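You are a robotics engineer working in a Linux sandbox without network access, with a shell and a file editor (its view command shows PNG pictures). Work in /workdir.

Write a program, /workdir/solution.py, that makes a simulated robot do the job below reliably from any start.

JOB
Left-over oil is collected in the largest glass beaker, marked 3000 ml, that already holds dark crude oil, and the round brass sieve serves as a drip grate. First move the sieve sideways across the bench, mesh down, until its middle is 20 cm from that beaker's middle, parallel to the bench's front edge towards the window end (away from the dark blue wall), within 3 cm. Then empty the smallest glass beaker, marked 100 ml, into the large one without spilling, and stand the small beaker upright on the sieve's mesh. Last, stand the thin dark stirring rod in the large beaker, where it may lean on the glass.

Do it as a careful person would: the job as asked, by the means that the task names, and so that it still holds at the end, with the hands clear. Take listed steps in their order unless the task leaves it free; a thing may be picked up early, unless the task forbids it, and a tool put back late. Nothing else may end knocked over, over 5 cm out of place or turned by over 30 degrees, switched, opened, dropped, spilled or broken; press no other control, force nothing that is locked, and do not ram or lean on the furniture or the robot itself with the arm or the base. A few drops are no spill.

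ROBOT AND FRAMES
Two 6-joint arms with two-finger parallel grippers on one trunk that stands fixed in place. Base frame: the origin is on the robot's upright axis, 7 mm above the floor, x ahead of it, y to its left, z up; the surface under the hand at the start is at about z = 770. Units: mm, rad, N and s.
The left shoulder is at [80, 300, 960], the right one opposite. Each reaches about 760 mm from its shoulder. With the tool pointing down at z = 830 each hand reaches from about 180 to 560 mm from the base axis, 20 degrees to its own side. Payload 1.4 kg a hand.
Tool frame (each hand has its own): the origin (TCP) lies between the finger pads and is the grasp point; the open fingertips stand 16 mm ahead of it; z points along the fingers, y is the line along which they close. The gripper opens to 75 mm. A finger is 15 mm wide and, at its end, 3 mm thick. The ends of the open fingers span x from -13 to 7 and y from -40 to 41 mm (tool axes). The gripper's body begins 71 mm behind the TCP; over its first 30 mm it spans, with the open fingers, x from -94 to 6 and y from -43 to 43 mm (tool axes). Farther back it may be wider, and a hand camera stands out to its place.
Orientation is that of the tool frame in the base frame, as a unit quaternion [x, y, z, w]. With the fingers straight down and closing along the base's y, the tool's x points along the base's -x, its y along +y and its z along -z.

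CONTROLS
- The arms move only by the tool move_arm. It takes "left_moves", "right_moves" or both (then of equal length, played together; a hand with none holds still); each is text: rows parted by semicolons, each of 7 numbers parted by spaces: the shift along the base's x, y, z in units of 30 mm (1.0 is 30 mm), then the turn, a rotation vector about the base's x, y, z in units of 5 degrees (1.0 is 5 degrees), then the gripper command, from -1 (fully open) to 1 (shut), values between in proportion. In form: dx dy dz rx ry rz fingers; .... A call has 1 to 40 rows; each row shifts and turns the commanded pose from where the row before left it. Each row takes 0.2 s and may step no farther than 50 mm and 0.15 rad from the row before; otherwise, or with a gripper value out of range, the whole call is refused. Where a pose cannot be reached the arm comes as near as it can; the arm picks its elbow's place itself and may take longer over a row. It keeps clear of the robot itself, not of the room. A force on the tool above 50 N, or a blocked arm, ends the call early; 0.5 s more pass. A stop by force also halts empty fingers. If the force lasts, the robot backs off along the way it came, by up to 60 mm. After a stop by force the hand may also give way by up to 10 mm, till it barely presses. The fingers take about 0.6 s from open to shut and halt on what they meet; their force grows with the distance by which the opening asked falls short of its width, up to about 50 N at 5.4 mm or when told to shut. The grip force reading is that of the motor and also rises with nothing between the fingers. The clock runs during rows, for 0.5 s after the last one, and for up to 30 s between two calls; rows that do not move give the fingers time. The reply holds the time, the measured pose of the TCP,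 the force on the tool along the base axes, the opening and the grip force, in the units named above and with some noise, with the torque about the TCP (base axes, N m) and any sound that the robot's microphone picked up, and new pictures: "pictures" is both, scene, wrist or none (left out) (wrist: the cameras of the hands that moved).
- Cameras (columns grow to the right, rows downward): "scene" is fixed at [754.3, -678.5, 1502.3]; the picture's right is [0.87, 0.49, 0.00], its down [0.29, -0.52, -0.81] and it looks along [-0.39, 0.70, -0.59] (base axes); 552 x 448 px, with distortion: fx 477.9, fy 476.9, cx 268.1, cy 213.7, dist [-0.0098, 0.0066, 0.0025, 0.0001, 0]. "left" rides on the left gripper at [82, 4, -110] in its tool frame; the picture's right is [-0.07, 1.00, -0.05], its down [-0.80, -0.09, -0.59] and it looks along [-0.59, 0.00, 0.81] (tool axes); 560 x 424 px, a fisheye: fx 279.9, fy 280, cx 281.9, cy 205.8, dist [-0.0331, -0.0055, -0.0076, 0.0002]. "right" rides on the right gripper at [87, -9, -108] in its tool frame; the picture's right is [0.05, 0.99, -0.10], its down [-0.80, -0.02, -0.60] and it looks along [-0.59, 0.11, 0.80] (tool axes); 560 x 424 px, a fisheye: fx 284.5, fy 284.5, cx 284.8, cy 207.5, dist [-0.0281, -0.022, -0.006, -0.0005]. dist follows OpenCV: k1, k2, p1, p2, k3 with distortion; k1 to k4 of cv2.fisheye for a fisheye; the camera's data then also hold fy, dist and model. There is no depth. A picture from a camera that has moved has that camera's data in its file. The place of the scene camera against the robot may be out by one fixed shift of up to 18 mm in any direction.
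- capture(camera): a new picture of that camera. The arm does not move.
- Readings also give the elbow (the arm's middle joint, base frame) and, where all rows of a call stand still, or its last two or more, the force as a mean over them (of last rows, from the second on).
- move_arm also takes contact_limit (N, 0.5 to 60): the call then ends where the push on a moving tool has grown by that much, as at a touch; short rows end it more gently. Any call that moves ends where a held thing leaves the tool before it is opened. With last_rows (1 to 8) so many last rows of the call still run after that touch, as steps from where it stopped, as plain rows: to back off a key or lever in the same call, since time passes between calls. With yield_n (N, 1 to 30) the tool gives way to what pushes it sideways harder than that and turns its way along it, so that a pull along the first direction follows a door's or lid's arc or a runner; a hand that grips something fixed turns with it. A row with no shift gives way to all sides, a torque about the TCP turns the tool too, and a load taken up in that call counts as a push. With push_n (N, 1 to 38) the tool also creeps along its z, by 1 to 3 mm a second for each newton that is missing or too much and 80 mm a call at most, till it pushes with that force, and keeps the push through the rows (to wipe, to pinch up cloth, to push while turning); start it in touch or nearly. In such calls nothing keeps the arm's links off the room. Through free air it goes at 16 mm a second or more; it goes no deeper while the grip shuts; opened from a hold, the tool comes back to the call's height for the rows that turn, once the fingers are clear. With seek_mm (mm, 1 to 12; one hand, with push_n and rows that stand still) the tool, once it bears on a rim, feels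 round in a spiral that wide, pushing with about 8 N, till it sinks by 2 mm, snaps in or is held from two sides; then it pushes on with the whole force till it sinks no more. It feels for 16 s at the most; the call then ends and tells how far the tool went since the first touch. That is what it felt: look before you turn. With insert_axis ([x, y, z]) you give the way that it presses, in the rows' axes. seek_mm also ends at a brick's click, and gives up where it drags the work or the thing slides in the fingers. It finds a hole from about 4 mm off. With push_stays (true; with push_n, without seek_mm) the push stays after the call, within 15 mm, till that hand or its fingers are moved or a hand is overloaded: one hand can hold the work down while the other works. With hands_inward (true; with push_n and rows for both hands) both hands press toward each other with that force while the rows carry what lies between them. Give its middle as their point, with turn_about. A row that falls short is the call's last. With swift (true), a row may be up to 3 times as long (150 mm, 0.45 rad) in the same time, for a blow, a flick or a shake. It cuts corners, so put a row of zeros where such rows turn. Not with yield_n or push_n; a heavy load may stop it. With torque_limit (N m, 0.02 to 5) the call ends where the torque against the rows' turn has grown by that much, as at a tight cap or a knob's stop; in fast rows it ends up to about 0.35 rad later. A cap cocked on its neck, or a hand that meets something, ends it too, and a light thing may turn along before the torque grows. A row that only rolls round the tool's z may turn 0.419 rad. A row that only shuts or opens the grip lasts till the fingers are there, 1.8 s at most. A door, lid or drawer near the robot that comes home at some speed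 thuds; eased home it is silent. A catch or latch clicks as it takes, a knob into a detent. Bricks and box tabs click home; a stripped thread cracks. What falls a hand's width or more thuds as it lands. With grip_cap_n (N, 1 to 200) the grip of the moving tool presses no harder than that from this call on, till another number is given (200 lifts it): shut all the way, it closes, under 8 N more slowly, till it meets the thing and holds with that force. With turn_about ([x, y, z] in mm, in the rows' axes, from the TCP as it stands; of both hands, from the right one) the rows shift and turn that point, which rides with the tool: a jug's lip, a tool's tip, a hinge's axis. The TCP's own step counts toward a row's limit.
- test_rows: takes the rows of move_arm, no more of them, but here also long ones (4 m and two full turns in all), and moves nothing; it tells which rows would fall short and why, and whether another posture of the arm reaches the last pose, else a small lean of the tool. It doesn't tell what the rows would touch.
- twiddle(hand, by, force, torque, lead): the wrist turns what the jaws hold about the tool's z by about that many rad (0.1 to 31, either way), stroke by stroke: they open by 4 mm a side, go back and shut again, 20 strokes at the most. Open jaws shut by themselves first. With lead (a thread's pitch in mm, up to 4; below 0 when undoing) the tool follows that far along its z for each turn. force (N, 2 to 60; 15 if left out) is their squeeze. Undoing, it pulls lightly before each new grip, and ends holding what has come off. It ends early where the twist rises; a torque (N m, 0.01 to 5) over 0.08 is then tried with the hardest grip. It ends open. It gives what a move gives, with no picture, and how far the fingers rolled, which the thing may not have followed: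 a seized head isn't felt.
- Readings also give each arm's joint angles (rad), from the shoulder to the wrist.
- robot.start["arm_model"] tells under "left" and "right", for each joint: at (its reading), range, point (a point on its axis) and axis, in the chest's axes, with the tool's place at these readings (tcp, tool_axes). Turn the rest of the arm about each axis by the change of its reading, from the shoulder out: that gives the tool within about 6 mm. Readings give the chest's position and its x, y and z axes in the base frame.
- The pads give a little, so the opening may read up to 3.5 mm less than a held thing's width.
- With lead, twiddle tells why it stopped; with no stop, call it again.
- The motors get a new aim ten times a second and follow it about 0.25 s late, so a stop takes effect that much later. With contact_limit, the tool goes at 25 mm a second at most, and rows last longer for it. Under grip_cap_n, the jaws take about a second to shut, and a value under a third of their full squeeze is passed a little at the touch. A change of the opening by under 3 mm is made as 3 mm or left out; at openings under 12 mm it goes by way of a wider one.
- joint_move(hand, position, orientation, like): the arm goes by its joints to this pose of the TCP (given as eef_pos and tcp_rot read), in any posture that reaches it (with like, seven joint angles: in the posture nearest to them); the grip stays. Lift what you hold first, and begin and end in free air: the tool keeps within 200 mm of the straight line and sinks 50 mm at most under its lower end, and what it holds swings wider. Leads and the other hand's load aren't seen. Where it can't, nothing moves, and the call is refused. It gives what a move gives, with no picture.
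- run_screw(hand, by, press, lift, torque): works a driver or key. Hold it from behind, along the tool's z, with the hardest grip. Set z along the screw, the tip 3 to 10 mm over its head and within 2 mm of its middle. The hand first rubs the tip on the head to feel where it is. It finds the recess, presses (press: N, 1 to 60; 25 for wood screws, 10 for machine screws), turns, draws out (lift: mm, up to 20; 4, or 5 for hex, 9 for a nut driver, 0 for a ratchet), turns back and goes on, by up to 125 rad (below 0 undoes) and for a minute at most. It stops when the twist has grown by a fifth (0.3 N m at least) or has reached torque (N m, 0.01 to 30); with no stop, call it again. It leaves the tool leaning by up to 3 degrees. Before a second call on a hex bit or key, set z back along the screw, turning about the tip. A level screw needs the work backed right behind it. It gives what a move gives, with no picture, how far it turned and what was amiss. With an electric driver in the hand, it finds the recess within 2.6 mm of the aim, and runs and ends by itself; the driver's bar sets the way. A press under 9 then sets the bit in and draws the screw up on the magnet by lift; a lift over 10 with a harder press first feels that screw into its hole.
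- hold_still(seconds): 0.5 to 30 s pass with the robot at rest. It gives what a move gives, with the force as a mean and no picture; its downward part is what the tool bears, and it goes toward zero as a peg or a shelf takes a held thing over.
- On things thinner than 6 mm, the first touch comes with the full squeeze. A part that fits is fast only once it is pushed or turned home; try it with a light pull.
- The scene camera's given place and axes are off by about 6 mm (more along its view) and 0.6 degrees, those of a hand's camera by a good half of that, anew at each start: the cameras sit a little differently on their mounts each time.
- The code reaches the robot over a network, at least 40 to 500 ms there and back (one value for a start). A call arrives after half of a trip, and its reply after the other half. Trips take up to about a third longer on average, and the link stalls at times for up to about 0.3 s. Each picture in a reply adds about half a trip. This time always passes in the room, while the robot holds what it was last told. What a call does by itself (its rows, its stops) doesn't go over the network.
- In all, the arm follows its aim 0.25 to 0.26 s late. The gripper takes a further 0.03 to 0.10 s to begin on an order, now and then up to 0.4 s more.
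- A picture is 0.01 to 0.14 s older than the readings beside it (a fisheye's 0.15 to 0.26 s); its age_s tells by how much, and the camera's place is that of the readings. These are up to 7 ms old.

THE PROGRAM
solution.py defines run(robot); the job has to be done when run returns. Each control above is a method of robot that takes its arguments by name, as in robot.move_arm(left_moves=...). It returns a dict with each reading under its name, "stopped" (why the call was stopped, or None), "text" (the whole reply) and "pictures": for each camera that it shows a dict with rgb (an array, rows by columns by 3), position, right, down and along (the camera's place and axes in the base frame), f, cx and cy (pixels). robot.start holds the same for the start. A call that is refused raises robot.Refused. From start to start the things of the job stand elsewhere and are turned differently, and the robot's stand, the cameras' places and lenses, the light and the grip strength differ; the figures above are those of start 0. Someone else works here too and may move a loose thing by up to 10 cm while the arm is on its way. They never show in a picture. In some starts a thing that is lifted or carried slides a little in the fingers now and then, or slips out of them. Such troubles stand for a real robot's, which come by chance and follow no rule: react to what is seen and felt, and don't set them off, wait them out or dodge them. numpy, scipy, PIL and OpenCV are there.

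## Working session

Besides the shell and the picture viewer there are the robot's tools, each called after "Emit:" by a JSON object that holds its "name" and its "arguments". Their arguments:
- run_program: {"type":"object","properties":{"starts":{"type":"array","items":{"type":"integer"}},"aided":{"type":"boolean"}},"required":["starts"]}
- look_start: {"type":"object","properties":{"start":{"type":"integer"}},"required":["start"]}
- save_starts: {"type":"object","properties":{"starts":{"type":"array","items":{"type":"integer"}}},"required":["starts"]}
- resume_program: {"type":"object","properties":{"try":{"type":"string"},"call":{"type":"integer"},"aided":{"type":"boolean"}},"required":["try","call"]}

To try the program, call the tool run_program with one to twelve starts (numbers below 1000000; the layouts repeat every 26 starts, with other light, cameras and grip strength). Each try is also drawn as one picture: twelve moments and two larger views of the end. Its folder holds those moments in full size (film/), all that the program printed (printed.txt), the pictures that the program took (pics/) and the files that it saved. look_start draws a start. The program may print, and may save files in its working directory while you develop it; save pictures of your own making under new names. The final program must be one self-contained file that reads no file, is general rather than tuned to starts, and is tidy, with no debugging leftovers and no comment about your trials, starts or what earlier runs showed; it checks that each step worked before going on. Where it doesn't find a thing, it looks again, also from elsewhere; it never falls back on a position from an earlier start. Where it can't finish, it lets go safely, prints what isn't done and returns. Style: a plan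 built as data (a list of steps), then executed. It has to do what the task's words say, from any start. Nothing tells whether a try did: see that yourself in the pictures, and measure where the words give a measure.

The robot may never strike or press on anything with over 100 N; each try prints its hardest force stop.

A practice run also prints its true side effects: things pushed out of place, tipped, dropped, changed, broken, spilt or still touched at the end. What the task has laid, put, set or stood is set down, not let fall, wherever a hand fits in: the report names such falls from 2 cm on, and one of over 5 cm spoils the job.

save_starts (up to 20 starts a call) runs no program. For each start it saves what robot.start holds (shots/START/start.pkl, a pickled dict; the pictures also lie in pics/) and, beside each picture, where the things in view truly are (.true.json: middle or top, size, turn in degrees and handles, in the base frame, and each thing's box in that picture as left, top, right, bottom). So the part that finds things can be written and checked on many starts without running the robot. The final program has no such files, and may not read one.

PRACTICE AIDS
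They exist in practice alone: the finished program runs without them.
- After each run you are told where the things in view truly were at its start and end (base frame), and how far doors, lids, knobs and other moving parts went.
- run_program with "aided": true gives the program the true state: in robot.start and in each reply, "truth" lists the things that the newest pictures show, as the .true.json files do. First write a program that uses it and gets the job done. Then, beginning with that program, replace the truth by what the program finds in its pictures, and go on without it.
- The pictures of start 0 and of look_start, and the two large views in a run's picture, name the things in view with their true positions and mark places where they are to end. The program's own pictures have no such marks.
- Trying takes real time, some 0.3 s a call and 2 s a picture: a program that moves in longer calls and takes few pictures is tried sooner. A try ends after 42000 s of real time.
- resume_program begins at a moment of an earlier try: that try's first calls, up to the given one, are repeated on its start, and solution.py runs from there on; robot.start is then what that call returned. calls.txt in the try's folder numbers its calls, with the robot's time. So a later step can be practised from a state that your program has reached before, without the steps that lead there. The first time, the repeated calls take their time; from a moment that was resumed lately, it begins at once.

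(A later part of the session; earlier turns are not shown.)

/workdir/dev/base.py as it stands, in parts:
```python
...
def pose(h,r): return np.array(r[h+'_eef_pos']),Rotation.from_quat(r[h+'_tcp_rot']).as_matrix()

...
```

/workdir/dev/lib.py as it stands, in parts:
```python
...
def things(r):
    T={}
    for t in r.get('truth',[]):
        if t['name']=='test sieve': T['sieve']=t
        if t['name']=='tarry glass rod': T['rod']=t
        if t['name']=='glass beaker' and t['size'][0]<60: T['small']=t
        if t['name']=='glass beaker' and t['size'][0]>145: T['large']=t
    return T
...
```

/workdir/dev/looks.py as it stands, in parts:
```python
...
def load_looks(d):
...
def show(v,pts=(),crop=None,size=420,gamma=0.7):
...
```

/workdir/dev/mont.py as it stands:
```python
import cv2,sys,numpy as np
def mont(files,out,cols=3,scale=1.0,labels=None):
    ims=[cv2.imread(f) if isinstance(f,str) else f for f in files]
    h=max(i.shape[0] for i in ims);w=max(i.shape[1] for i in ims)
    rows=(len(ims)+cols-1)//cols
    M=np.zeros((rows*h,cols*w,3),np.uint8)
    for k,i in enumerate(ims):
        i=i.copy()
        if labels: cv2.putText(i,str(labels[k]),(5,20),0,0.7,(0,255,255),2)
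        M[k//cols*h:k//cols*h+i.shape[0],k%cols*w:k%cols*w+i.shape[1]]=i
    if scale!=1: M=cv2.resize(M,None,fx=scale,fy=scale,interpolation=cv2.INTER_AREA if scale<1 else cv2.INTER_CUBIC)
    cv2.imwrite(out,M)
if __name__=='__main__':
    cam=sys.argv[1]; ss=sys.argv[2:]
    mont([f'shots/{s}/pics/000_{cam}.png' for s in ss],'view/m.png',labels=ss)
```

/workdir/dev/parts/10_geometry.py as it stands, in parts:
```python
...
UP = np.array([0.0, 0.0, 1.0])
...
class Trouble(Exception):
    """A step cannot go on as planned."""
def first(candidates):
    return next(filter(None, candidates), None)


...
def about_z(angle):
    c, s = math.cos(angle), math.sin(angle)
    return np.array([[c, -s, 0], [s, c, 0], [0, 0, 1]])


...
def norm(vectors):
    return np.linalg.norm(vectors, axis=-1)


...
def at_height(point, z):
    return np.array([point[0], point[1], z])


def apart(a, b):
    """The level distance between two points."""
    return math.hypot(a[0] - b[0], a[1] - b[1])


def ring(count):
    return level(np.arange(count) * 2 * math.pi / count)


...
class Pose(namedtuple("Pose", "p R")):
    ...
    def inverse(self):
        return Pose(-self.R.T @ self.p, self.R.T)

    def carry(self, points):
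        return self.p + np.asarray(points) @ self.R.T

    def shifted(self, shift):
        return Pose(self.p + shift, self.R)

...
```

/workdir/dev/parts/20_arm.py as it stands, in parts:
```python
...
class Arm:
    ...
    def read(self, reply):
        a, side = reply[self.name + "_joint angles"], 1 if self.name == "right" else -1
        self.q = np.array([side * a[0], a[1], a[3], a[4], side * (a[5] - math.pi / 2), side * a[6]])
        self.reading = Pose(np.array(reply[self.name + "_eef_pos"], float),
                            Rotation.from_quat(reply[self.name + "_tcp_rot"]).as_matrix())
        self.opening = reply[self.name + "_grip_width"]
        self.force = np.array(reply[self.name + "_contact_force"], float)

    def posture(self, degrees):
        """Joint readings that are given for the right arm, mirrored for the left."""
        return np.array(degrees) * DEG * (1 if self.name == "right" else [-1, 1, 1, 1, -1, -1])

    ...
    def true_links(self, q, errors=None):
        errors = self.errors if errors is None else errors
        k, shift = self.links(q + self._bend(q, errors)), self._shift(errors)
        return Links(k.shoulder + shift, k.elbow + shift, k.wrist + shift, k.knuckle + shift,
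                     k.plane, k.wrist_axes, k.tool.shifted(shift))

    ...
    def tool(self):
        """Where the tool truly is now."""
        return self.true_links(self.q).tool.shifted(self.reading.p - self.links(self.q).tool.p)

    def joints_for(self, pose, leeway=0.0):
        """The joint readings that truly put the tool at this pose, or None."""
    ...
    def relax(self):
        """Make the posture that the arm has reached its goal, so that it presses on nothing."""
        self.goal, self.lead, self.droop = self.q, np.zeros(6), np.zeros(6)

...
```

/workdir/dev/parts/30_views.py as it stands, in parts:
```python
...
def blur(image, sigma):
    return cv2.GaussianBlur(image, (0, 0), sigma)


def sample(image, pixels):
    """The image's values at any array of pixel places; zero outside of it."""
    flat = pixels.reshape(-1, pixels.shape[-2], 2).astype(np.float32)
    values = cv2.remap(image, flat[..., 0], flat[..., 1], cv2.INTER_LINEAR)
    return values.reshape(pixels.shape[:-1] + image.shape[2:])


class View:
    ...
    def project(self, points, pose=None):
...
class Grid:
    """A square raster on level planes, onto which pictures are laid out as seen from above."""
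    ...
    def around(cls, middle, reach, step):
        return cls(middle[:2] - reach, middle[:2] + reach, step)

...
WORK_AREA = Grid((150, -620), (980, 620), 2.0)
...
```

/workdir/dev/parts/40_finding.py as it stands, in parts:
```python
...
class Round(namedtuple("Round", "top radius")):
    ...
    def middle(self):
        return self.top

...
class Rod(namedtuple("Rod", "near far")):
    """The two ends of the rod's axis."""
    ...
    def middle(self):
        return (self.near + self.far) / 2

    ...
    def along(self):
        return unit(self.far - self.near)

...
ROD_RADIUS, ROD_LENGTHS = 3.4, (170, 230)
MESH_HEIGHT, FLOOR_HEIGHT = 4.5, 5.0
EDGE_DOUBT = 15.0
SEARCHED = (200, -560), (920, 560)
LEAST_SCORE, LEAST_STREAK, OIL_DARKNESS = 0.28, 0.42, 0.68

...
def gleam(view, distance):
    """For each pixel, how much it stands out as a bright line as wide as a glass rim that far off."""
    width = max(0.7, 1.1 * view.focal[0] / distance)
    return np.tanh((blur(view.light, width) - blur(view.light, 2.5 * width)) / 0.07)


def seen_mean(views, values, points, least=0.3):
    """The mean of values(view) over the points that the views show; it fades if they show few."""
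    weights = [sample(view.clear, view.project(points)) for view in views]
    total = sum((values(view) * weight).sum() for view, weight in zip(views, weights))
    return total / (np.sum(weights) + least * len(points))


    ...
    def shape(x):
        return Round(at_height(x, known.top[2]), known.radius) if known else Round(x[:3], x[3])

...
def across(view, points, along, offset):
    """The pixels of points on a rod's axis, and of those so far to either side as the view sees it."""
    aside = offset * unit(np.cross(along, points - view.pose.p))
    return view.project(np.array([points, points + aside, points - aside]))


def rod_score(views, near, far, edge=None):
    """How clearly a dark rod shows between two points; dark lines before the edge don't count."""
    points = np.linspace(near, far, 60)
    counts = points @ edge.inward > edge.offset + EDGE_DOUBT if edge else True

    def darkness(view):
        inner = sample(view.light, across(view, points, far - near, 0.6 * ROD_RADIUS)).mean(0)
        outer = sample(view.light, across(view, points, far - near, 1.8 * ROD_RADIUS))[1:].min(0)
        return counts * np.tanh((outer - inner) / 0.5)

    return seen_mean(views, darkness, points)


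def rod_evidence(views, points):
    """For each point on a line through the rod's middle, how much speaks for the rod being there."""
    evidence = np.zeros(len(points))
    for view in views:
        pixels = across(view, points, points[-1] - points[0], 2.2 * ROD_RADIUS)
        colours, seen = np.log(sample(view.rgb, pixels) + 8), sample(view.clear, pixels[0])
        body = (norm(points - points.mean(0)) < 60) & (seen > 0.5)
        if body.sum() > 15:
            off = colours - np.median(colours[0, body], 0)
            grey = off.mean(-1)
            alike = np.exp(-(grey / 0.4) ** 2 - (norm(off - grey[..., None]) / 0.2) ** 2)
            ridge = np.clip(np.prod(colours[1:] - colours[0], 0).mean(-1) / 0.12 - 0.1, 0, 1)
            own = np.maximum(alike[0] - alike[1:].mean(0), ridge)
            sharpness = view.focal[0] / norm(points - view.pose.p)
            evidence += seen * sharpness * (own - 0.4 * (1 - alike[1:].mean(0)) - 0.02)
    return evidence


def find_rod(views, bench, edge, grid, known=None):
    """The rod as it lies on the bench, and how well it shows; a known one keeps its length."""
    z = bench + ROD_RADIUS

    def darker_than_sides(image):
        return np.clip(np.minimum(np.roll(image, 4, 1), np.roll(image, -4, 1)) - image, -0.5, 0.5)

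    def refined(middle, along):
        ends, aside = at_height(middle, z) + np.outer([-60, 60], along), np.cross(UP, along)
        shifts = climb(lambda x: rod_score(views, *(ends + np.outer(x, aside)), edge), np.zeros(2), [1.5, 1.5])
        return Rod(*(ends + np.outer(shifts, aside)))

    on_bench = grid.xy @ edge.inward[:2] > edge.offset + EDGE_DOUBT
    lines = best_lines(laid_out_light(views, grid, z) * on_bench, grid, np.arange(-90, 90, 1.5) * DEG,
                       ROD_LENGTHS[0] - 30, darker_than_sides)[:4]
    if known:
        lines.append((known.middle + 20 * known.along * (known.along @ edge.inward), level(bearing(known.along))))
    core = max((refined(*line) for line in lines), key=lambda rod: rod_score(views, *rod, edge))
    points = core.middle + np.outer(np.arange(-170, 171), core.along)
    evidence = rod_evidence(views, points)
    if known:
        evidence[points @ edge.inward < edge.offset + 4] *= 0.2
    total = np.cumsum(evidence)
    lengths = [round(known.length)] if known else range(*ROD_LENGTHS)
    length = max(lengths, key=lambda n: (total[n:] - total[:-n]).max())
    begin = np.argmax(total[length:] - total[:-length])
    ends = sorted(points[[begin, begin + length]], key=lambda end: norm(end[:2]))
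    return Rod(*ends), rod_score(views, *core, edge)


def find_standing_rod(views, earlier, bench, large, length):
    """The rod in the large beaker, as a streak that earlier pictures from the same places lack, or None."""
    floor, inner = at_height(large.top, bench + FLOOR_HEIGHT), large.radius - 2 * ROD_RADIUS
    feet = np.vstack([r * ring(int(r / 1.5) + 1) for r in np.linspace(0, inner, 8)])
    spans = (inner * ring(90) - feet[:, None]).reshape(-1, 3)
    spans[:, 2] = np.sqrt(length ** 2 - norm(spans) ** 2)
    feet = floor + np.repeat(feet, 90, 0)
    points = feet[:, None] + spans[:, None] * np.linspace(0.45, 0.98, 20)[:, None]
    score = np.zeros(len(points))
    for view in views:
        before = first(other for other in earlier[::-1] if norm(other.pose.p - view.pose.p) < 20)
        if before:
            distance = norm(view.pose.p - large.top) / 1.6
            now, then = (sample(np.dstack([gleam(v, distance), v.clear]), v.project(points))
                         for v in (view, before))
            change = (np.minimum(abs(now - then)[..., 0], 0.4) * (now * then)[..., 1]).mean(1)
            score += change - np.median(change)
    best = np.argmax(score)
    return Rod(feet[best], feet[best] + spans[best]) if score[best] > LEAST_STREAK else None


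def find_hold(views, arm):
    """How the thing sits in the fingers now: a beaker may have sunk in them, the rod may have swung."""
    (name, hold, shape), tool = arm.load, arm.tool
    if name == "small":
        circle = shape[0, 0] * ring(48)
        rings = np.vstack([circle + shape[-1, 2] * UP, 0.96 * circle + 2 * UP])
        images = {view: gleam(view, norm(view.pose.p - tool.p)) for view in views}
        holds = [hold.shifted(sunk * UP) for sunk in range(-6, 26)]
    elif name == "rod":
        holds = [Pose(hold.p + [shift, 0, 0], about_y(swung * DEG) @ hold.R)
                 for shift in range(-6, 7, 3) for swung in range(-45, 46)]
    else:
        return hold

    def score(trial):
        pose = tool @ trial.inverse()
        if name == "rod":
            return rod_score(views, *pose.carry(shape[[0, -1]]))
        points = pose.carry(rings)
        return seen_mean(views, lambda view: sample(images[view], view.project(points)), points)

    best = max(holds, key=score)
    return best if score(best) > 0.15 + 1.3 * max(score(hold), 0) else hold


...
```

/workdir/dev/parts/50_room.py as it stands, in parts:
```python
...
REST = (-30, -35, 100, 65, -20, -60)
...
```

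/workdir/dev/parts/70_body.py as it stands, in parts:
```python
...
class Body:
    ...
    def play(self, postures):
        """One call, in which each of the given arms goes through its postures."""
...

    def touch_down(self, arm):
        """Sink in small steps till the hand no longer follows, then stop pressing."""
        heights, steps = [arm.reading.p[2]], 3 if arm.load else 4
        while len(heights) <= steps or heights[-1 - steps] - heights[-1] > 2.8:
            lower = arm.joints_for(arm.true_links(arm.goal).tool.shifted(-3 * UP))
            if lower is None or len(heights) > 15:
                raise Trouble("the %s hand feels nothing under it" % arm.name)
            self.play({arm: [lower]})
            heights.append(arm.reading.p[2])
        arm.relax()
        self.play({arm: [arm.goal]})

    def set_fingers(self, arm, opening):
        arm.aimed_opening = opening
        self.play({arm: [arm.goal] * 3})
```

```bash
cd /workdir && export OMP_NUM_THREADS=1 OPENBLAS_NUM_THREADS=1 && ls runs | tr '\n' ' ' | fold -w 200 | tail -5; ls runs/*/looks.pkl | wc -l; grep -v -e '  *\. [lr] ' -e ' play ' runs/014_start59/trace.txt | cut -c1-200 | head -6; cat dev/test_relook.py; python3 - <<'E'
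import re
p='/workdir/dev/parts/40_finding.py'; s=open(p).read()
old=s[s.index('def rod_score('):s.index('def rod_evidence(')]
new='''def rod_score(views, near, far, edge=None, full_contrast=0.5):
    """How clearly a dark rod shows between two points; dark lines before the edge don't count."""
    points = np.linspace(near, far, 60)
    counts = points @ edge.inward > edge.offset + EDGE_DOUBT if edge else True

    def darkness(view):
        beside = 1.4 * ROD_RADIUS + 1.5 * norm(points - view.pose.p)[:, None] / view.focal[0]
        inner = sample(view.light, across(view, points, far - near, 0.6 * ROD_RADIUS)).mean(0)
        outer = sample(view.light, across(view, points, far - near, beside))[1:].min(0)
        return counts * np.tanh((outer - inner) / full_contrast)

    return seen_mean(views, darkness, points)


def rod_sightings(views, rod, edge):
    """How well each view by itself shows the rod within a few millimetres of this place, best first."""
    shifts = np.outer([-3, -1.5, 0, 1.5, 3], np.cross(UP, rod.along))
    return sorted((max(rod_score([view], rod.near + shift, rod.far + shift, edge, 0.2) for shift in shifts)
                   for view in views), reverse=True)


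'''
s=s.replace(old,new)
s=s.replace('''    on_bench = grid.xy @ edge''','''    def certainty(rod):
        """One view confirms the known place; it takes two to show a new one."""
        unmoved = known and (norm(np.cross(rod - known.middle, known.along)) < 10).all()
        return rod_sightings(views, rod, edge)[0 if unmoved else 1]

    on_bench = grid.xy @ edge''')
s=s.replace("key=lambda rod: rod_score(views, *rod, edge))\n    points","key=lambda rod: rod_score(views, *rod, edge) + certainty(rod))\n    points")
s=s.replace("return Rod(*ends), rod_score(views, *core, edge)","return Rod(*ends), certainty(core)")
open(p,'w').write(s)
E
cat > dev/t1.py <<'E'
import sys; sys.path.insert(0,'/workdir/dev')
from looks import *
for d in sys.argv[1:]:
    LL=load_looks(d); out=[]
    for L in LL:
        if len(L['views'])<3 or 'rod' not in L['truth']: continue
        held=any(a.load and a.load.name=='rod' for a in L['arms'].values())
        R=L['room']; k=R.things['rod']; t=L['truth']['rod']
        lying=t['tilt']>80 and not held
        if held and t['tilt']>60: continue
        if k.along[2]>0.1: k=LL[0]['room'].things['rod']
        moved=Rod(*(k.middle+[30,40,0]+(np.array(k)-k.middle)@about_z(0.3)))
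        for nm,kk,grid in (('same',k,None),('moved',moved,None),('far',moved,WORK_AREA)):
            r,s=find_rod(L['views'],R.bench,R.edge,grid or Grid.around(kk.middle,k.length/2+140,2.0),kk)
            e=r.middle-t['centre']; side=abs(e@np.cross(UP,r.along)); al=abs(e@r.along)
            print(d,L['n'],nm,int(lying),int(lying and side<6 and al<100),round(s,2),round(side,1),round(al))
E
ls runs/01[14]*/looks.pkl | cut -d/ -f2 | xargs -P2 -n12 python3 dev/t1.py > /tmp/t1.txt; python3 - <<'E'
import numpy as np
R=[l.split() for l in open('/tmp/t1.txt')]; R=[r for r in R if len(r)==8]
for nm in ('same','moved','far'):
    T=[r for r in R if r[2]==nm and r[4]=='1']; F=[r for r in R if r[2]==nm and r[4]=='0']
    print(nm,len(T),'true low',sorted(float(r[5]) for r in T)[:14],'| false',len(F),'missed',sum(r[3]=='1' for r in F),[(r[0][-2:],r[1],r[5]) for r in sorted(F,key=lambda r:-float(r[5]))[:5]])
    print('  along',[(r[0][-2:],r[1],r[5],r[7]) for r in sorted(T,key=lambda r:-float(r[7]))[:6]],'side',sorted(float(r[6]) for r in T)[-5:])
E
```

```text
004_start3 005_start0 005_start1 005_start10 005_start7 006_start7 007_start12 007_start17 007_start18 007_start2 007_start24 007_start25 007_start26 007_start27 007_start33 007_start36 007_start4 007
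_start5 008_start13 008_start20 009_start13 010_start0 010_start1 010_start13 010_start24 010_start7 010_start9 011_start28 011_start29 011_start30 011_start31 011_start32 011_start34 011_start37 011_
start38 011_start41 011_start42 011_start49 011_start51 012_start51 013_start41 014_start43 014_start54 014_start55 014_start56 014_start59 014_start60 014_start64 014_start67 014_start75 014_start76 
014_start77 014_start78 33
23/32 calib True 787.5 [786.0, 831.0]
23/32 ROOM si 0.71 [-0 -1] la 0.71 [-1 0] sm 0.88 [-0 -1] ro 0.72 [ 0 -0] edge 6.5 over 23 L 200
28/69 LOOK sieve False si 0.57 [-1 -0] la 0.64 [-1 0] sm 0.79 [-1 -1] ro 0.68 [26 3]
33/82 TOOK sieve left pitch 60 hold [ 0. 70. 29.4] w 2.5
37/84 LOOK large False la 0.62 [-1 -0] sm 0.85 [-0 -1] ro 0.56 [-1 -1] INHAND sieve [-2. 3. -7.] tilt 3 vs 1
45/105 touch [684.1 212.2 6.1]
from looks import *
rng=np.random.default_rng(0); names=sys.argv[1].split(',')
for d in sys.argv[2:]:
  LL=load_looks(d); first_things=LL[0]['room'].things; out=[]; cnt=0; lo={}
  for L in LL[:16]:
    room=L['room']
    if len(L['views'])<3: continue
    for n in names:
        t=L['truth'][n]
        if any(a.load and a.load.name==n for a in L['arms'].values()) or abs(t['tilt']-(90 if n=='rod' else 0))>5: continue
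        for shift in (0,rng.uniform(30,100)):
            c=np.array(t['centre'])+shift*level(rng.uniform(0,7)); old=first_things[n]
            if n=='rod':
                u=level((t['yaw']+90+shift*rng.uniform(-.2,.2))*DEG)*old.length/2; old=Rod(c-u,c+u)
                new,sc=find_rod(L['views'],room.bench,room.edge,Grid.around(c,old.length/2+130,2.0),old)
            else:
                old=Round(at_height(c,t['foot_top_z'][1]-L['truth']['large']['foot_top_z'][0]+room.bench),old.radius)
                new,sc=find_round(n,L['views'],room.bench,Grid.around(old.top,old.radius+130,2.0 if n=='small' else 3.0),old)
            e=(new.middle-t['centre'])[:2]; cnt+=1; lo[n]=min(lo.get(n,1),round(float(sc),2))
            if sc<0.3 or norm(e)>6: out.append(f"{L['n']}{n[:2]}{'*' if shift else ''} {sc:.2f} {e.round().astype(int)}")
  print(d,cnt,lo,' '.join(' '.join(out).split()))
same 277 true low [-0.04, 0.28, 0.33, 0.38, 0.43, 0.44, 0.44, 0.44, 0.46, 0.48, 0.49, 0.49, 0.49, 0.5] | false 66 missed 36 [('59', '181', '0.72'), ('59', '185', '0.72'), ('59', '189', '0.72'), ('55', '161', '0.61'), ('38', '47', '0.61')]
  along [('30', '52', '-0.04', '37'), ('30', '64', '0.38', '34'), ('59', '28', '0.77', '26'), ('34', '58', '0.33', '26'), ('42', '43', '0.77', '22'), ('42', '47', '0.77', '22')] side [2.9, 2.9, 3.0, 3.0, 3.5]
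moved 292 true low [0.0, 0.0, 0.0, 0.0, 0.0, 0.0, 0.0, 0.14, 0.17, 0.19, 0.22, 0.22, 0.28, 0.28] | false 51 missed 22 [('59', '189', '0.65'), ('59', '181', '0.64'), ('59', '185', '0.63'), ('55', '161', '0.59'), ('55', '157', '0.58')]
  along [('30', '33', '0.17', '30'), ('30', '28', '0.14', '29'), ('59', '28', '0.76', '27'), ('42', '47', '0.37', '22'), ('42', '43', '0.38', '21'), ('42', '33', '0.19', '19')] side [2.9, 3.0, 3.1, 3.5, 3.8]
far 281 true low [0.0, 0.0, 0.0, 0.0, 0.0, 0.15, 0.22, 0.29, 0.38, 0.38, 0.39, 0.4, 0.41, 0.42] | false 62 missed 32 [('28', '33', '0.73'), ('28', '28', '0.72'), ('59', '28', '0.7'), ('55', '36', '0.68'), ('30', '28', '0.65')]
  along [('42', '47', '0.38', '22'), ('42', '43', '0.39', '21'), ('42', '33', '0.15', '18'), ('42', '28', '0.29', '17'), ('64', '266', '0.74', '8'), ('64', '57', '0.62', '5')] side [2.7, 2.9, 2.9, 3.0, 3.5]
```

```bash
cd /workdir && export OMP_NUM_THREADS=1 OPENBLAS_NUM_THREADS=1 && awk '$5==0 && $6>0.3' /tmp/t1.txt | awk '{printf "%s:%s:%s:%s:%s ", substr($1,10),$2,$3,$4,$6}' | fold -w 200; cat > dev/t2.py <<'E'
import sys; sys.path.insert(0,'/workdir/dev')
from looks import *
ims=[];lab=[]
for d,n in (('011_start28',28),('014_start55',36),('014_start59',28),('011_start30',28)):
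    L=next(L for L in load_looks(d) if L['n']==n); R=L['room']; k=R.things['rod']
    moved=Rod(*(k.middle+[30,40,0]+(np.array(k)-k.middle)@about_z(0.3)))
    r,s=find_rod(L['views'],R.bench,R.edge,WORK_AREA,moved); print(d,r.middle,r.middle@R.edge.inward-R.edge.offset,s)
    for v in L['views']: ims.append(show(v,[(np.linspace(*r,5),(0,0,255))],(r.middle,200),250)); lab.append(v.name)
mont(ims,'/workdir/view/m.png',6,1,lab)
E
python3 dev/t2.py
```

```text
43:152:far:0:0.36 54:187:far:0:0.61 55:36:far:1:0.68 55:84:far:1:0.59 55:148:far:1:0.38 55:157:same:1:0.59 55:157:moved:1:0.58 55:161:same:1:0.61 55:161:moved:1:0.59 55:165:same:1:0.55 55:165:moved:1:
0.54 55:169:same:1:0.6 55:169:moved:1:0.58 56:87:far:1:0.5 56:137:far:0:0.52 59:28:far:1:0.7 59:181:same:0:0.72 59:181:moved:0:0.64 59:185:same:0:0.72 59:185:moved:0:0.63 59:189:same:0:0.72 59:189:mov
ed:0:0.65 60:28:far:1:0.41 28:28:far:1:0.72 28:33:far:1:0.73 29:85:far:1:0.37 29:90:far:1:0.4 29:95:far:1:0.43 30:28:far:1:0.65 30:88:far:1:0.6 30:93:far:1:0.6 30:98:far:1:0.61 30:102:far:1:0.59 30:10
7:far:1:0.6 30:118:same:1:0.31 30:118:moved:1:0.36 30:118:far:1:0.54 30:123:far:1:0.55 30:146:moved:1:0.32 30:154:same:1:0.35 30:154:moved:1:0.31 31:171:far:1:0.49 32:127:far:0:0.42 34:33:far:1:0.42 6
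0:88:far:1:0.59 60:153:far:0:0.55 60:172:far:0:0.55 64:321:far:0:0.54 67:220:far:0:0.37 77:188:far:0:0.47 37:107:far:0:0.32 37:121:far:0:0.4 38:43:same:1:0.6 38:47:same:1:0.61 38:52:same:1:0.6 38:141:
far:1:0.56 38:149:far:1:0.56 41:263:same:0:0.44 41:263:far:0:0.45 77:205:far:0:0.47 78:100:far:1:0.63 78:173:far:1:0.62 49:167:far:1:0.57 011_start28 [815.5 129.8 829.8] 496.69251608858605 0.71933925
014_start55 [ 461.3 -665.9  794.6] 80.16776048735875 0.68007916
014_start59 [891.2 364.2 790.9] 487.45731638082253 0.7024915
011_start30 [837.7 164.3 829.1] 502.2916341442084 0.6451315
```

View /workdir/view/m.png

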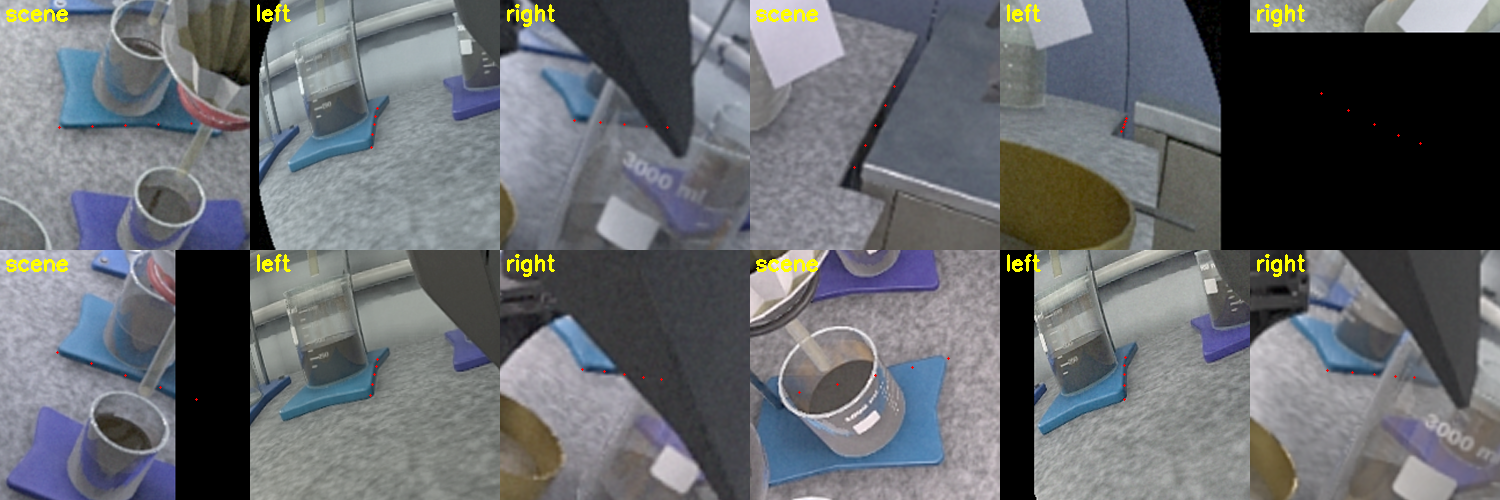

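```bash
cd /workdir && export OMP_NUM_THREADS=1 OPENBLAS_NUM_THREADS=1 && python3 - <<'E'
p='/workdir/dev/parts/40_finding.py'; s=open(p).read()
old=s[s.index('def rod_score('):s.index('def rod_sightings(')]
new='''def rod_score(views, near, far, edge=None, full_contrast=0.5):
    """How clearly a dark line with like ground on both sides shows; not before the edge, if given."""
    points = np.linspace(near, far, 60)
    counts = points @ edge.inward > edge.offset + EDGE_DOUBT if edge else True

    def darkness(view):
        beside = 1.4 * ROD_RADIUS + 1.5 * norm(points - view.pose.p)[:, None] / view.focal[0]
        inner = sample(view.light, across(view, points, far - near, 0.6 * ROD_RADIUS)).mean(0)
        sides = sample(view.rgb, across(view, points, far - near, beside)[1:]) + 8
        ratio = cv2.blur(np.log(sides[0] / sides[1]), (1, 9))
        unlike = norm(ratio - 0.7 * ratio.mean(1, keepdims=True))
        return counts * np.tanh((np.log(sides.mean(2).min(0)) - inner) / full_contrast) / (1 + (unlike / 0.2) ** 4)

    return seen_mean(views, darkness, points)


'''
s=s.replace(old,new)
open(p,'w').write(s)
E
cat > dev/t1s.py <<'E'
R=[l.split() for l in open('/tmp/t1.txt')]; R=[r for r in R if len(r)==8]
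for nm in ('same','moved','far'):
    T=[r for r in R if r[2]==nm and r[4]=='1']; F=[r for r in R if r[2]==nm and r[4]=='0']
    print(nm,len(T),'true low',' '.join(f"{r[0][-2:]}:{r[1]}:{r[5]}" for r in sorted(T,key=lambda r:float(r[5]))[:12]),'| false',len(F),'missed',sum(r[3]=='1' for r in F),' '.join(f"{r[0][-2:]}:{r[1]}:{r[5]}" for r in sorted(F,key=lambda r:-float(r[5]))[:10]))
    print('  along',[(r[0][-2:],r[1],r[5],r[7]) for r in sorted(T,key=lambda r:-float(r[7]))[:6]],'side',sorted(float(r[6]) for r in T)[-3:])
E
ls runs/01[14]*/looks.pkl | cut -d/ -f2 | xargs -P2 -n12 python3 dev/t1.py > /tmp/t1.txt; python3 dev/t1s.py
```

```text
same 281 true low 30:52:-0.04 34:45:0.0 34:33:0.29 34:58:0.33 30:64:0.38 38:47:0.38 38:43:0.39 38:33:0.4 38:38:0.4 38:52:0.42 38:133:0.42 38:149:0.43 | false 62 missed 32 55:169:0.36 41:263:0.35 55:161:0.34 55:157:0.32 55:165:0.3 29:157:0.26 29:176:0.25 29:119:0.24 59:181:0.24 29:138:0.23
  along [('30', '52', '-0.04', '37'), ('30', '64', '0.38', '34'), ('34', '58', '0.33', '26'), ('59', '28', '0.77', '26'), ('42', '43', '0.76', '22'), ('42', '47', '0.76', '22')] side [3.6, 3.9, 4.3]
moved 291 true low 30:47:0.0 30:52:0.0 32:81:0.0 34:45:0.0 43:39:0.0 55:148:0.0 78:36:0.0 30:28:0.15 42:28:0.15 30:33:0.17 42:33:0.18 43:28:0.2 | false 52 missed 22 55:169:0.34 55:157:0.27 55:161:0.27 55:165:0.24 41:263:0.17 60:153:0.17 34:131:0.16 56:121:0.15 78:173:0.15 32:127:0.14
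  along [('30', '28', '0.15', '31'), ('30', '33', '0.17', '30'), ('59', '28', '0.75', '26'), ('42', '47', '0.34', '22'), ('42', '43', '0.36', '21'), ('42', '33', '0.18', '18')] side [4.0, 4.0, 4.2]
far 288 true low 30:47:0.0 30:52:0.0 32:81:0.0 34:45:0.0 43:39:0.0 55:148:0.0 78:36:0.0 42:28:0.15 30:33:0.17 42:33:0.17 43:28:0.19 29:28:0.35 | false 55 missed 25 41:263:0.35 78:100:0.2 77:205:0.18 30:118:0.14 32:127:0.14 60:28:0.14 42:139:0.14 41:247:0.13 30:88:0.11 30:93:0.11
  along [('30', '33', '0.17', '28'), ('42', '47', '0.36', '22'), ('42', '43', '0.36', '21'), ('42', '28', '0.15', '17'), ('42', '33', '0.17', '17'), ('64', '266', '0.72', '8')] side [4.0, 4.2, 4.2]
```

```bash
cd /workdir && export OMP_NUM_THREADS=1 OPENBLAS_NUM_THREADS=1 && awk '$3=="same" && $5==1 && $8>5 {printf "%s:%s:%s ", substr($1,10),$2,$8}' /tmp/t1.txt; echo; awk '$3=="same" && $5==1 && $7>2.4 {printf "%s:%s:%s ", substr($1,10),$2,$7}' /tmp/t1.txt; python3 dev/looks.py 014_start59 28:rod:150 >/dev/null && cp view/m.png view/a.png;  python3 dev/looks.py 011_start42 43:rod:150 >/dev/null && python3 -c "
import cv2,numpy as np
cv2.imwrite('/workdir/view/a.png',np.vstack([cv2.imread('/workdir/view/a.png'),cv2.imread('/workdir/view/m.png')]))"
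```

```text
30:28:13 30:33:12 30:52:37 30:64:34 34:58:26 59:28:26 42:28:17 42:33:18 42:43:22 42:47:22 64:141:6 64:266:8 
30:52:2.6 30:64:2.8 30:69:2.5 30:74:2.5 32:99:3.6 54:64:2.5 59:57:2.7 37:54:3.0 37:95:2.9 41:28:2.7 41:38:2.8 41:57:4.3 42:68:3.5 67:56:3.6 51:59:3.9 51:78:3.1 51:92:2.9 51:106:3.1 
```

View /workdir/view/a.png

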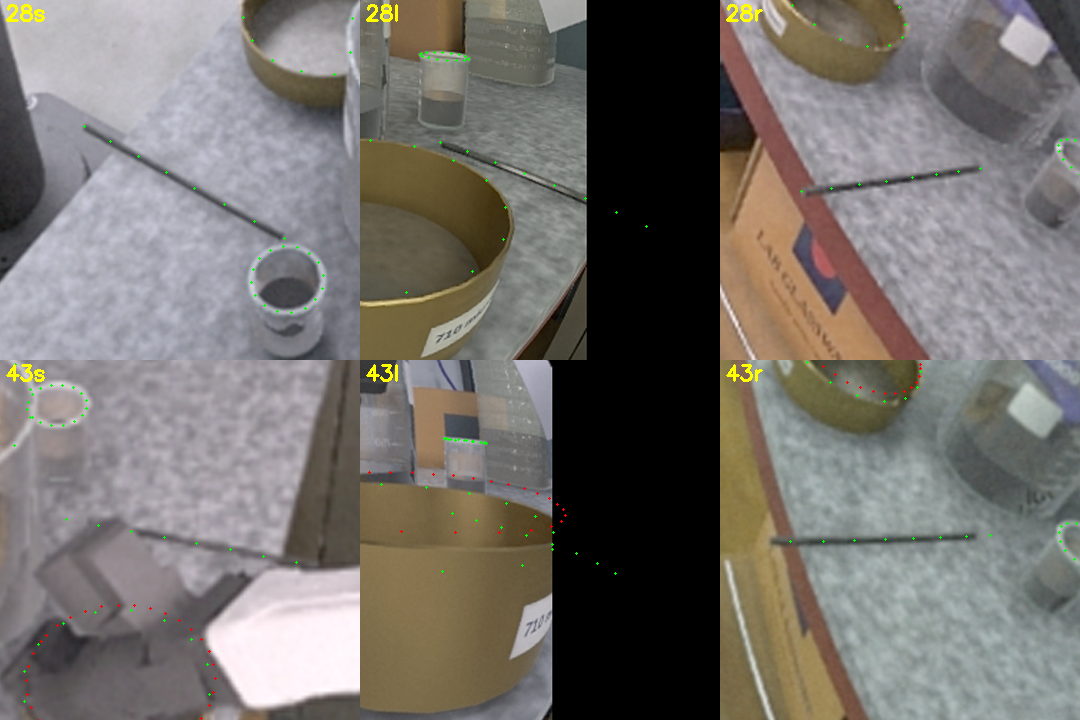

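```bash
cd /workdir && export OMP_NUM_THREADS=1 OPENBLAS_NUM_THREADS=1 && awk -F/ '$1>=267 && $1<=280 || $1>=296 && $1<=302' runs/014_start64/trace.txt | cut -c1-150; cat > dev/t3.py <<'E'
import sys; sys.path.insert(0,'/workdir/dev')
from looks import *
def streaks(views, earlier, bench, large, length):
    floor, inner = at_height(large.top, bench + FLOOR_HEIGHT), large.radius - 2 * ROD_RADIUS
    feet = np.vstack([r * ring(int(r / 1.5) + 1) for r in np.linspace(0, inner, 8)])
    spans = (inner * ring(90) - feet[:, None]).reshape(-1, 3)
    spans[:, 2] = np.sqrt(length ** 2 - norm(spans) ** 2)
    feet = floor + np.repeat(feet, 90, 0)
    points = feet[:, None] + spans[:, None] * np.linspace(0.45, 0.98, 20)[:, None]
    S=[]
    for view in views:
        before = first(other for other in earlier[::-1] if norm(other.pose.p - view.pose.p) < 20)
        if before:
            distance = norm(view.pose.p - large.top) / 1.6
            now, then = (sample(np.dstack([gleam(v, distance), v.clear]), v.project(points)) for v in (view, before))
            change = (np.minimum(abs(now - then)[..., 0], 0.4) * (now * then)[..., 1]).mean(1)
            S.append(change - np.median(change))
    S=np.array(S); b=S.sum(0).argmax(); return round(S.sum(0)[b],2),S[:,b].round(2).tolist()
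for d in sys.argv[1:]:
    LL=load_looks(d); k=first(i for i,L in enumerate(LL) if L['room'].things['rod'].along[2]>0.3)
    if k:
        L=LL[k]; R=L['room']; alb=[v for M in LL[:k] for v in M['views'] if not any(a.load and a.load.name=='rod' for a in M['arms'].values())]
        print(d,L['n'],streaks(L['views'],alb,R.bench,R.things['large'],R.things['rod'].length))
E
ls runs/014*/looks.pkl | cut -d/ -f2 | xargs -P2 -n6 python3 dev/t3.py
```

```text
267/459 . r 4 [ 290.4 -181.5 850.5] e [1.5 1.9 1.1] w 28.1 F [ 4 2 -1]
268/462 . r 11 [ 287.5 -182.9 805.4] e [-1. 0.8 -1.3] w 28.1 F [1 0 2]
269/463 . r 1 [ 287.3 -182.5 801.7] e [-1. 1.4 -1.9] w 28.1 F [ 0 -1 2]
270/464 . r 1 [ 287.7 -182.7 799.2] e [-0.4 1.3 -1.4] w 28.1 F [0 0 2]
271/464 . r 1 [ 287.9 -183.2 798.8] e [-0.1 1. 1.3] w 27.8 F [-2 -1 7]
272/465 . r 1 [ 288.1 -183.9 798.8] e [0.3 0.5 4.4] w 27.8 F [-4 -2 12]
273/466 . r 1 [ 287.9 -183.6 798.6] e [0.3 0.9 7.2] w 27.8 F [-4 -2 14]
274/467 . r 1 [ 287.9 -183.6 798.1] e [0.5 1.1 9.8] w 27.8 F [-8 -4 18]
275/468 . r 1 [ 288.2 -183.8 799.8] e [ 0.2 -0.1 1.7] w 28.1 F [-1 1 2]
275/468 touch [ 293.6 -191.7 17.4]
276/470 . r 3 [ 288.9 -183.9 799.7] e [ 0.9 -0.2 1.6] w 5.7 F [-1 1 1]
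277/473 . r 10 [ 288.8 -184.8 828.6] e [ 0.1 -1.3 -0.9] w 0.0 F [-1 0 1] T [83. 1. 57.] 90
277/473 STOP stopped in row 10 (right hand): the held thing left the tool; the commanded pose is now the measured one []
277/473 RECOVER
278/474 . r 3 [ 288.7 -184.6 828.6] e [-0.5 0.4 0.2] w 20.0 F [0 1 1]
279/478 . r 18 [ 283.5 -181.5 912.4] e [ 0.2 -0.5 -0.4] w 20.0 F [ 0 0 -1]
280/483 . r 22 [ 276.4 -399.4 1160.4] e [-0. 1. -0.5] w 0.0 F [ 0 2 -5]
296/504 . r 1 [ 288.1 -191.9 798.6] e [ 0.7 -1.2 7.1] w 27.8 F [-6 -1 15]
297/505 . r 1 [ 288. -191.9 798.3] e [ 0.8 -1. 9.8] w 27.8 F [-8 -1 21]
298/506 . r 1 [ 288.1 -192.1 799.3] e [-0.3 -0.5 1. ] w 28.1 F [-3 1 6]
298/506 touch [ 293.3 -199.7 16.8]
299/508 . r 3 [ 289.3 -192.1 799.6] e [ 0.9 -0.5 1.3] w 5.7 F [-1 0 2]
300/510 . r 10 [ 287.7 -190.5 829.3] e [-0.8 -0.7 -0.3] w 5.7 F [ 0 2 -3] T [84. 2. 29.] 89
300/510 TOOK rod right pitch 8 hold [-12.9 0. 186.8] w 5.7
301/517 . r 30 [ 413. -170.6 1031.6] e [ 1.4 0.7 -0.4] w 5.7 F [ 1 1 -1] T [84. 3. 27.] 59
302/524 . r 30 [ 477. -181.3 1206.9] e [ 1.2 -0.5 -3.1] w 5.7 F [0 1 2] T [86. 2. 26.] 10
014_start43 152 (np.float32(0.66), [0.20999999344348907, 0.23999999463558197, 0.20999999344348907])
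014_start54 187 (np.float32(0.68), [0.20000000298023224, 0.2199999988079071, 0.25])
014_start56 137 (np.float32(0.52), [0.18000000715255737, 0.25, 0.09000000357627869])
014_start59 166 (np.float32(0.38), [0.07999999821186066, 0.20000000298023224, 0.09000000357627869])
014_start60 172 (np.float32(0.47), [0.2800000011920929, 0.14000000059604645, 0.05000000074505806])
014_start64 321 (np.float32(0.59), [0.1899999976158142, 0.23000000417232513, 0.1599999964237213])
014_start67 220 (np.float32(0.58), [0.2199999988079071, 0.27000001072883606, 0.10000000149011612])
014_start75 150 (np.float32(0.51), [0.15000000596046448, 0.27000001072883606, 0.09000000357627869])
014_start77 205 (np.float32(0.59), [0.11999999731779099, 0.28999999165534973, 0.1899999976158142])
014_start78 173 (np.float32(0.58), [0.2800000011920929, 0.25, 0.05000000074505806])
```

```bash
cd /workdir && export OMP_NUM_THREADS=1 OPENBLAS_NUM_THREADS=1 && cat > dev/t3.py <<'E'
import sys; sys.path.insert(0,'/workdir/dev')
from looks import *
def streaks(views, earlier, bench, large, length):
    floor, inner = at_height(large.top, bench + FLOOR_HEIGHT), large.radius - 2 * ROD_RADIUS
    feet = np.vstack([r * ring(int(r / 1.5) + 1) for r in np.linspace(0, inner, 8)])
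    spans = (inner * ring(90) - feet[:, None]).reshape(-1, 3)
    spans[:, 2] = np.sqrt(length ** 2 - norm(spans) ** 2)
    feet = floor + np.repeat(feet, 90, 0)
    points = feet[:, None] + spans[:, None] * np.linspace(0.45, 0.98, 30)[:, None]
    S=[]
    for view in views:
        before = first(other for other in earlier[::-1] if norm(other.pose.p - view.pose.p) < 20)
        if before:
            distance = norm(view.pose.p - large.top) / 1.6
            now, then = (sample(np.dstack([gleam(v, distance), v.clear]), v.project(points)) for v in (view, before))
            w=(now * then)[..., 1]; d=np.clip((then-now)[...,0],-0.4,0.4)*w
            seg=d.reshape(len(d),5,-1).mean(2)
            r=np.minimum(abs(d),abs(now[...,0]))*np.sign(d)*(d*now[...,0]<0)
            V=[abs(d).mean(1),abs(seg).mean(1),abs(d.mean(1)),d.mean(1),np.median(abs(seg),1),abs(r).mean(1),abs(r.mean(1)),np.sort(abs(seg),1)[:,1]]
            S.append([c-np.median(c) for c in V])
    return np.array(S).sum(0).max(1) if len(S)==3 else None
for d in sys.argv[1:]:
    LL=load_looks(d)
    for k,L in enumerate(LL):
        if len(L['views'])<3 or any(a.load for a in L['arms'].values()) or 'rod' not in L['truth']: continue
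        if any(norm(a.q-a.posture(REST))>0.1 for a in L['arms'].values()): continue
        R=L['room']; inside=apart(L['truth']['rod']['centre'],R.things['large'].top)<70
        alb=[v for M in LL[:k] for v in M['views'] if not any(a.load and a.load.name=='rod' for a in M['arms'].values())]
        s=streaks(L['views'],alb,R.bench,R.things['large'],R.things['rod'].length) if alb else None
        if s is not None: print(d,L['n'],int(inside),*[f'{x:.2f}' for x in s])
        if inside: break
E
ls runs/01*/looks.pkl | cut -d/ -f2 | xargs -P2 -n6 python3 dev/t3.py > /tmp/t3.txt; python3 - <<'E'
import numpy as np
A=np.array([[float(x) for x in l.split()[2:]] for l in open('/tmp/t3.txt')]); P=np.sort(A[A[:,0]==1,1:],0); N=np.sort(A[A[:,0]==0,1:],0)
print(len(P),len(N)); print(P[:3]); print(N[::-1][:3]); print(np.median(P,0),np.median(N,0))
E
```

```text
21 81
[[0.37 0.47 0.43 0.23 0.52 0.36 0.42 0.4 ]
 [0.46 0.47 0.48 0.32 0.6  0.41 0.42 0.42]
 [0.47 0.55 0.49 0.4  0.62 0.45 0.43 0.43]]
[[0.36 0.4  0.42 0.47 0.46 0.41 0.43 0.42]
 [0.34 0.38 0.42 0.45 0.46 0.37 0.4  0.42]
 [0.33 0.38 0.42 0.45 0.45 0.35 0.36 0.41]]
[0.56 0.64 0.69 0.48 0.79 0.56 0.59 0.68] [0.24 0.25 0.27 0.25 0.3  0.18 0.19 0.25]
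```

```bash
cd /workdir && export OMP_NUM_THREADS=1 OPENBLAS_NUM_THREADS=1 && awk '$3==0 && $8>0.38 {printf "%s:%s:%s ", $1,$2,$8}' /tmp/t3.txt; sed -i 's/w=(now \* then)\[\.\.\., 1\]; d=np.clip((then-now)\[\.\.\.,0\],-0.4,0.4)\*w/g=gleam(before,distance); K=np.ones((3,3),np.uint8); lo,hi=(sample(f(g,K),before.project(points)) for f in (cv2.erode,cv2.dilate)); w=(now * then)[..., 1]; d=np.clip(np.clip(now[...,0],lo,hi)-now[...,0],-0.4,0.4)*w/' dev/t3.py; ls runs/01*/looks.pkl | cut -d/ -f2 | xargs -P2 -n6 python3 dev/t3.py > /tmp/t3b.txt; python3 - <<'E'
import numpy as np
A=np.array([[float(x) for x in l.split()[2:]] for l in open('/tmp/t3b.txt')]); P=np.sort(A[A[:,0]==1,1:],0); N=np.sort(A[A[:,0]==0,1:],0)
print(len(P),len(N)); print(P[:3]); print(N[::-1][:3]); print(np.median(P,0),np.median(N,0))
E
```

```text
010_start13:87:0.43 010_start24:90:0.43 010_start9:87:0.46 011_start28:98:0.40 011_start29:108:0.39 011_start29:133:0.39 011_start29:152:0.41 011_start29:171:0.40 011_start30:142:0.40 011_start30:150:0.42 011_start34:127:0.39 014_start56:103:0.46 011_start37:90:0.45 011_start41:96:0.45 011_start41:230:0.45 011_start51:73:0.43 014_start77:100:0.42 014_start64:97:0.41 014_start64:136:0.39 21 81
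[[0.36 0.36 0.33 0.14 0.4  0.27 0.26 0.17]
 [0.39 0.38 0.33 0.18 0.45 0.34 0.31 0.27]
 [0.42 0.39 0.39 0.21 0.45 0.4  0.31 0.36]]
[[0.33 0.33 0.34 0.35 0.41 0.3  0.3  0.4 ]
 [0.3  0.3  0.3  0.3  0.4  0.29 0.29 0.33]
 [0.3  0.3  0.3  0.29 0.37 0.25 0.25 0.28]]
[0.54 0.54 0.49 0.39 0.6  0.53 0.46 0.45] [0.09 0.09 0.09 0.07 0.1  0.08 0.08 0.05]
```

```bash
cd /workdir && export OMP_NUM_THREADS=1 OPENBLAS_NUM_THREADS=1 && awk '$3==0 && $4>0.2 {printf "%s:%s:%s ", substr($1,10),$2,$4}' /tmp/t3b.txt; python3 - <<'E'
p='/workdir/dev/parts/40_finding.py'; s=open(p).read()
old=s[s.index("            distance = norm(view.pose.p - large.top) / 1.6"):s.index("            score += change - np.median(change)")]
new='''            then, now = (gleam(v, norm(view.pose.p - large.top) / 1.6) for v in (before, view))
            then = sample(np.dstack([before.clear, cv2.erode(then, None), cv2.dilate(then, None)]),
                          before.project(points)).T
            now = sample(np.dstack([view.clear, now]), view.project(points)).T
            novelty = abs(now[1] - np.clip(now[1], then[1], then[2]))
            change = (np.minimum(novelty, 0.4) * now[0] * then[0]).mean(0)
'''
s=s.replace(old,new).replace("0.28, 0.42, 0.68","0.28, 0.28, 0.68")
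s=s.replace('''    elif name == "rod":
        holds = [Pose''','''    elif name == "rod":
        views = [view for view in views if view.arm is not arm]  # its own camera looks along the swing
        holds = [Pose''')
open(p,'w').write(s)
p='/workdir/dev/parts/70_body.py'; s=open(p).read()
old=s[s.index("    def touch_down"):s.index("    def set_fingers")]
new='''    def sink(self, arm, depth):
        lower = arm.joints_for(arm.true_links(arm.goal).tool.shifted(-depth * UP))
        if lower is None:
            raise Trouble("the %s hand reaches no lower" % arm.name)
        self.play({arm: [lower]})

    def touch_down(self, arm):
        """Sink in small steps till the hand no longer follows; only bare fingertips stay pressed on."""
        heights, steps = [arm.reading.p[2]], 3 if arm.load else 4
        while len(heights) <= steps or heights[-1 - steps] - heights[-1] > 2.8:
            if len(heights) > 15:
                raise Trouble("the %s hand feels nothing under it" % arm.name)
            self.sink(arm, 3)
            heights.append(arm.reading.p[2])
        arm.relax()
        self.sink(arm, 0 if arm.load else 2.5)

'''
s=s.replace(old,new)
open(p,'w').write(s)
E
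cat > dev/t4.py <<'E'
import sys; sys.path.insert(0,'/workdir/dev')
from looks import *
for d in sys.argv[1:]:
    out=[]
    for L in load_looks(d):
        for a in L['arms'].values():
            if a.load and a.load.name=='rod' and len(L['views'])==3:
                h=find_hold(L['views'],a); t=L['truth']['rod']; V=[v for v in L['views'] if v.arm is not a]
                f=lambda h:(round(norm((a.tool@h.inverse()).carry(a.load.shape.mean(0))-t['centre'])),round(float(rod_score(V,*(a.tool@h.inverse()).carry(a.load.shape[[0,-1]]))),2))
                out.append(f"{L['n']}:{f(a.load.hold)}"+('' if h is a.load.hold else f"->{f(h)}"))
    if out: print(d[-2:],' '.join(out).replace(', ',','),end=' | ')
E
ls runs/01*/looks.pkl | cut -d/ -f2 | xargs -P2 -n6 python3 dev/t4.py
```

```text
0:117:0.30 9:87:0.22 29:152:0.24 30:150:0.30 34:127:0.25 37:90:0.33 51:73:0.30 67:134:0.25 31 117:(3,0.48) 155:(3,0.46) | 32 112:(8,0.3) | t0 103:(4,0.42) 137:(3,0.63) | t1 112:(4,0.36) | 13 103:(7,0.13)->(18,0.35) | 24 141:(3,0.25) 145:(3,0.25) 149:(3,0.26) 153:(3,0.26) | t7 132:(3,0.38) | t9 103:(8,0.08)->(24,0.37) | 43 131:(7,0.31) 136:(3,0.51) | 54 133:(2,0.45) 165:(6,0.39) 170:(4,0.57) | 55 128:(2,0.15) | 56 121:(4,0.27) | 37 107:(4,0.42) | 41 151:(2,0.31) 215:(4,0.38) 247:(5,0.41) | 42 124:(6,0.07)->(9,0.29) | 49 115:(3,0.16) 153:(6,-0.09)->(4,0.3) | 77 156:(4,0.26) 188:(4,0.17) | 78 117:(2,0.21) 158:(3,0.22) | 59 147:(3,0.26)->(4,0.55) 152:(5,0.56) | 60 123:(2,0.22) 153:(2,0.26) | 64 119:(3,0.38) 124:(9,-0.1)->(3,0.29) 157:(6,0.34) 162:(8,-0.04)->(5,0.33) 196:(5,0.24) 201:(8,-0.09)->(5,0.25) 238:(3,0.21) 243:(11,-0.03)->(3,0.39) 306:(2,0.22) | 67 156:(3,0.43) 204:(3,0.55) | 75 137:(6,0.22) | 
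```

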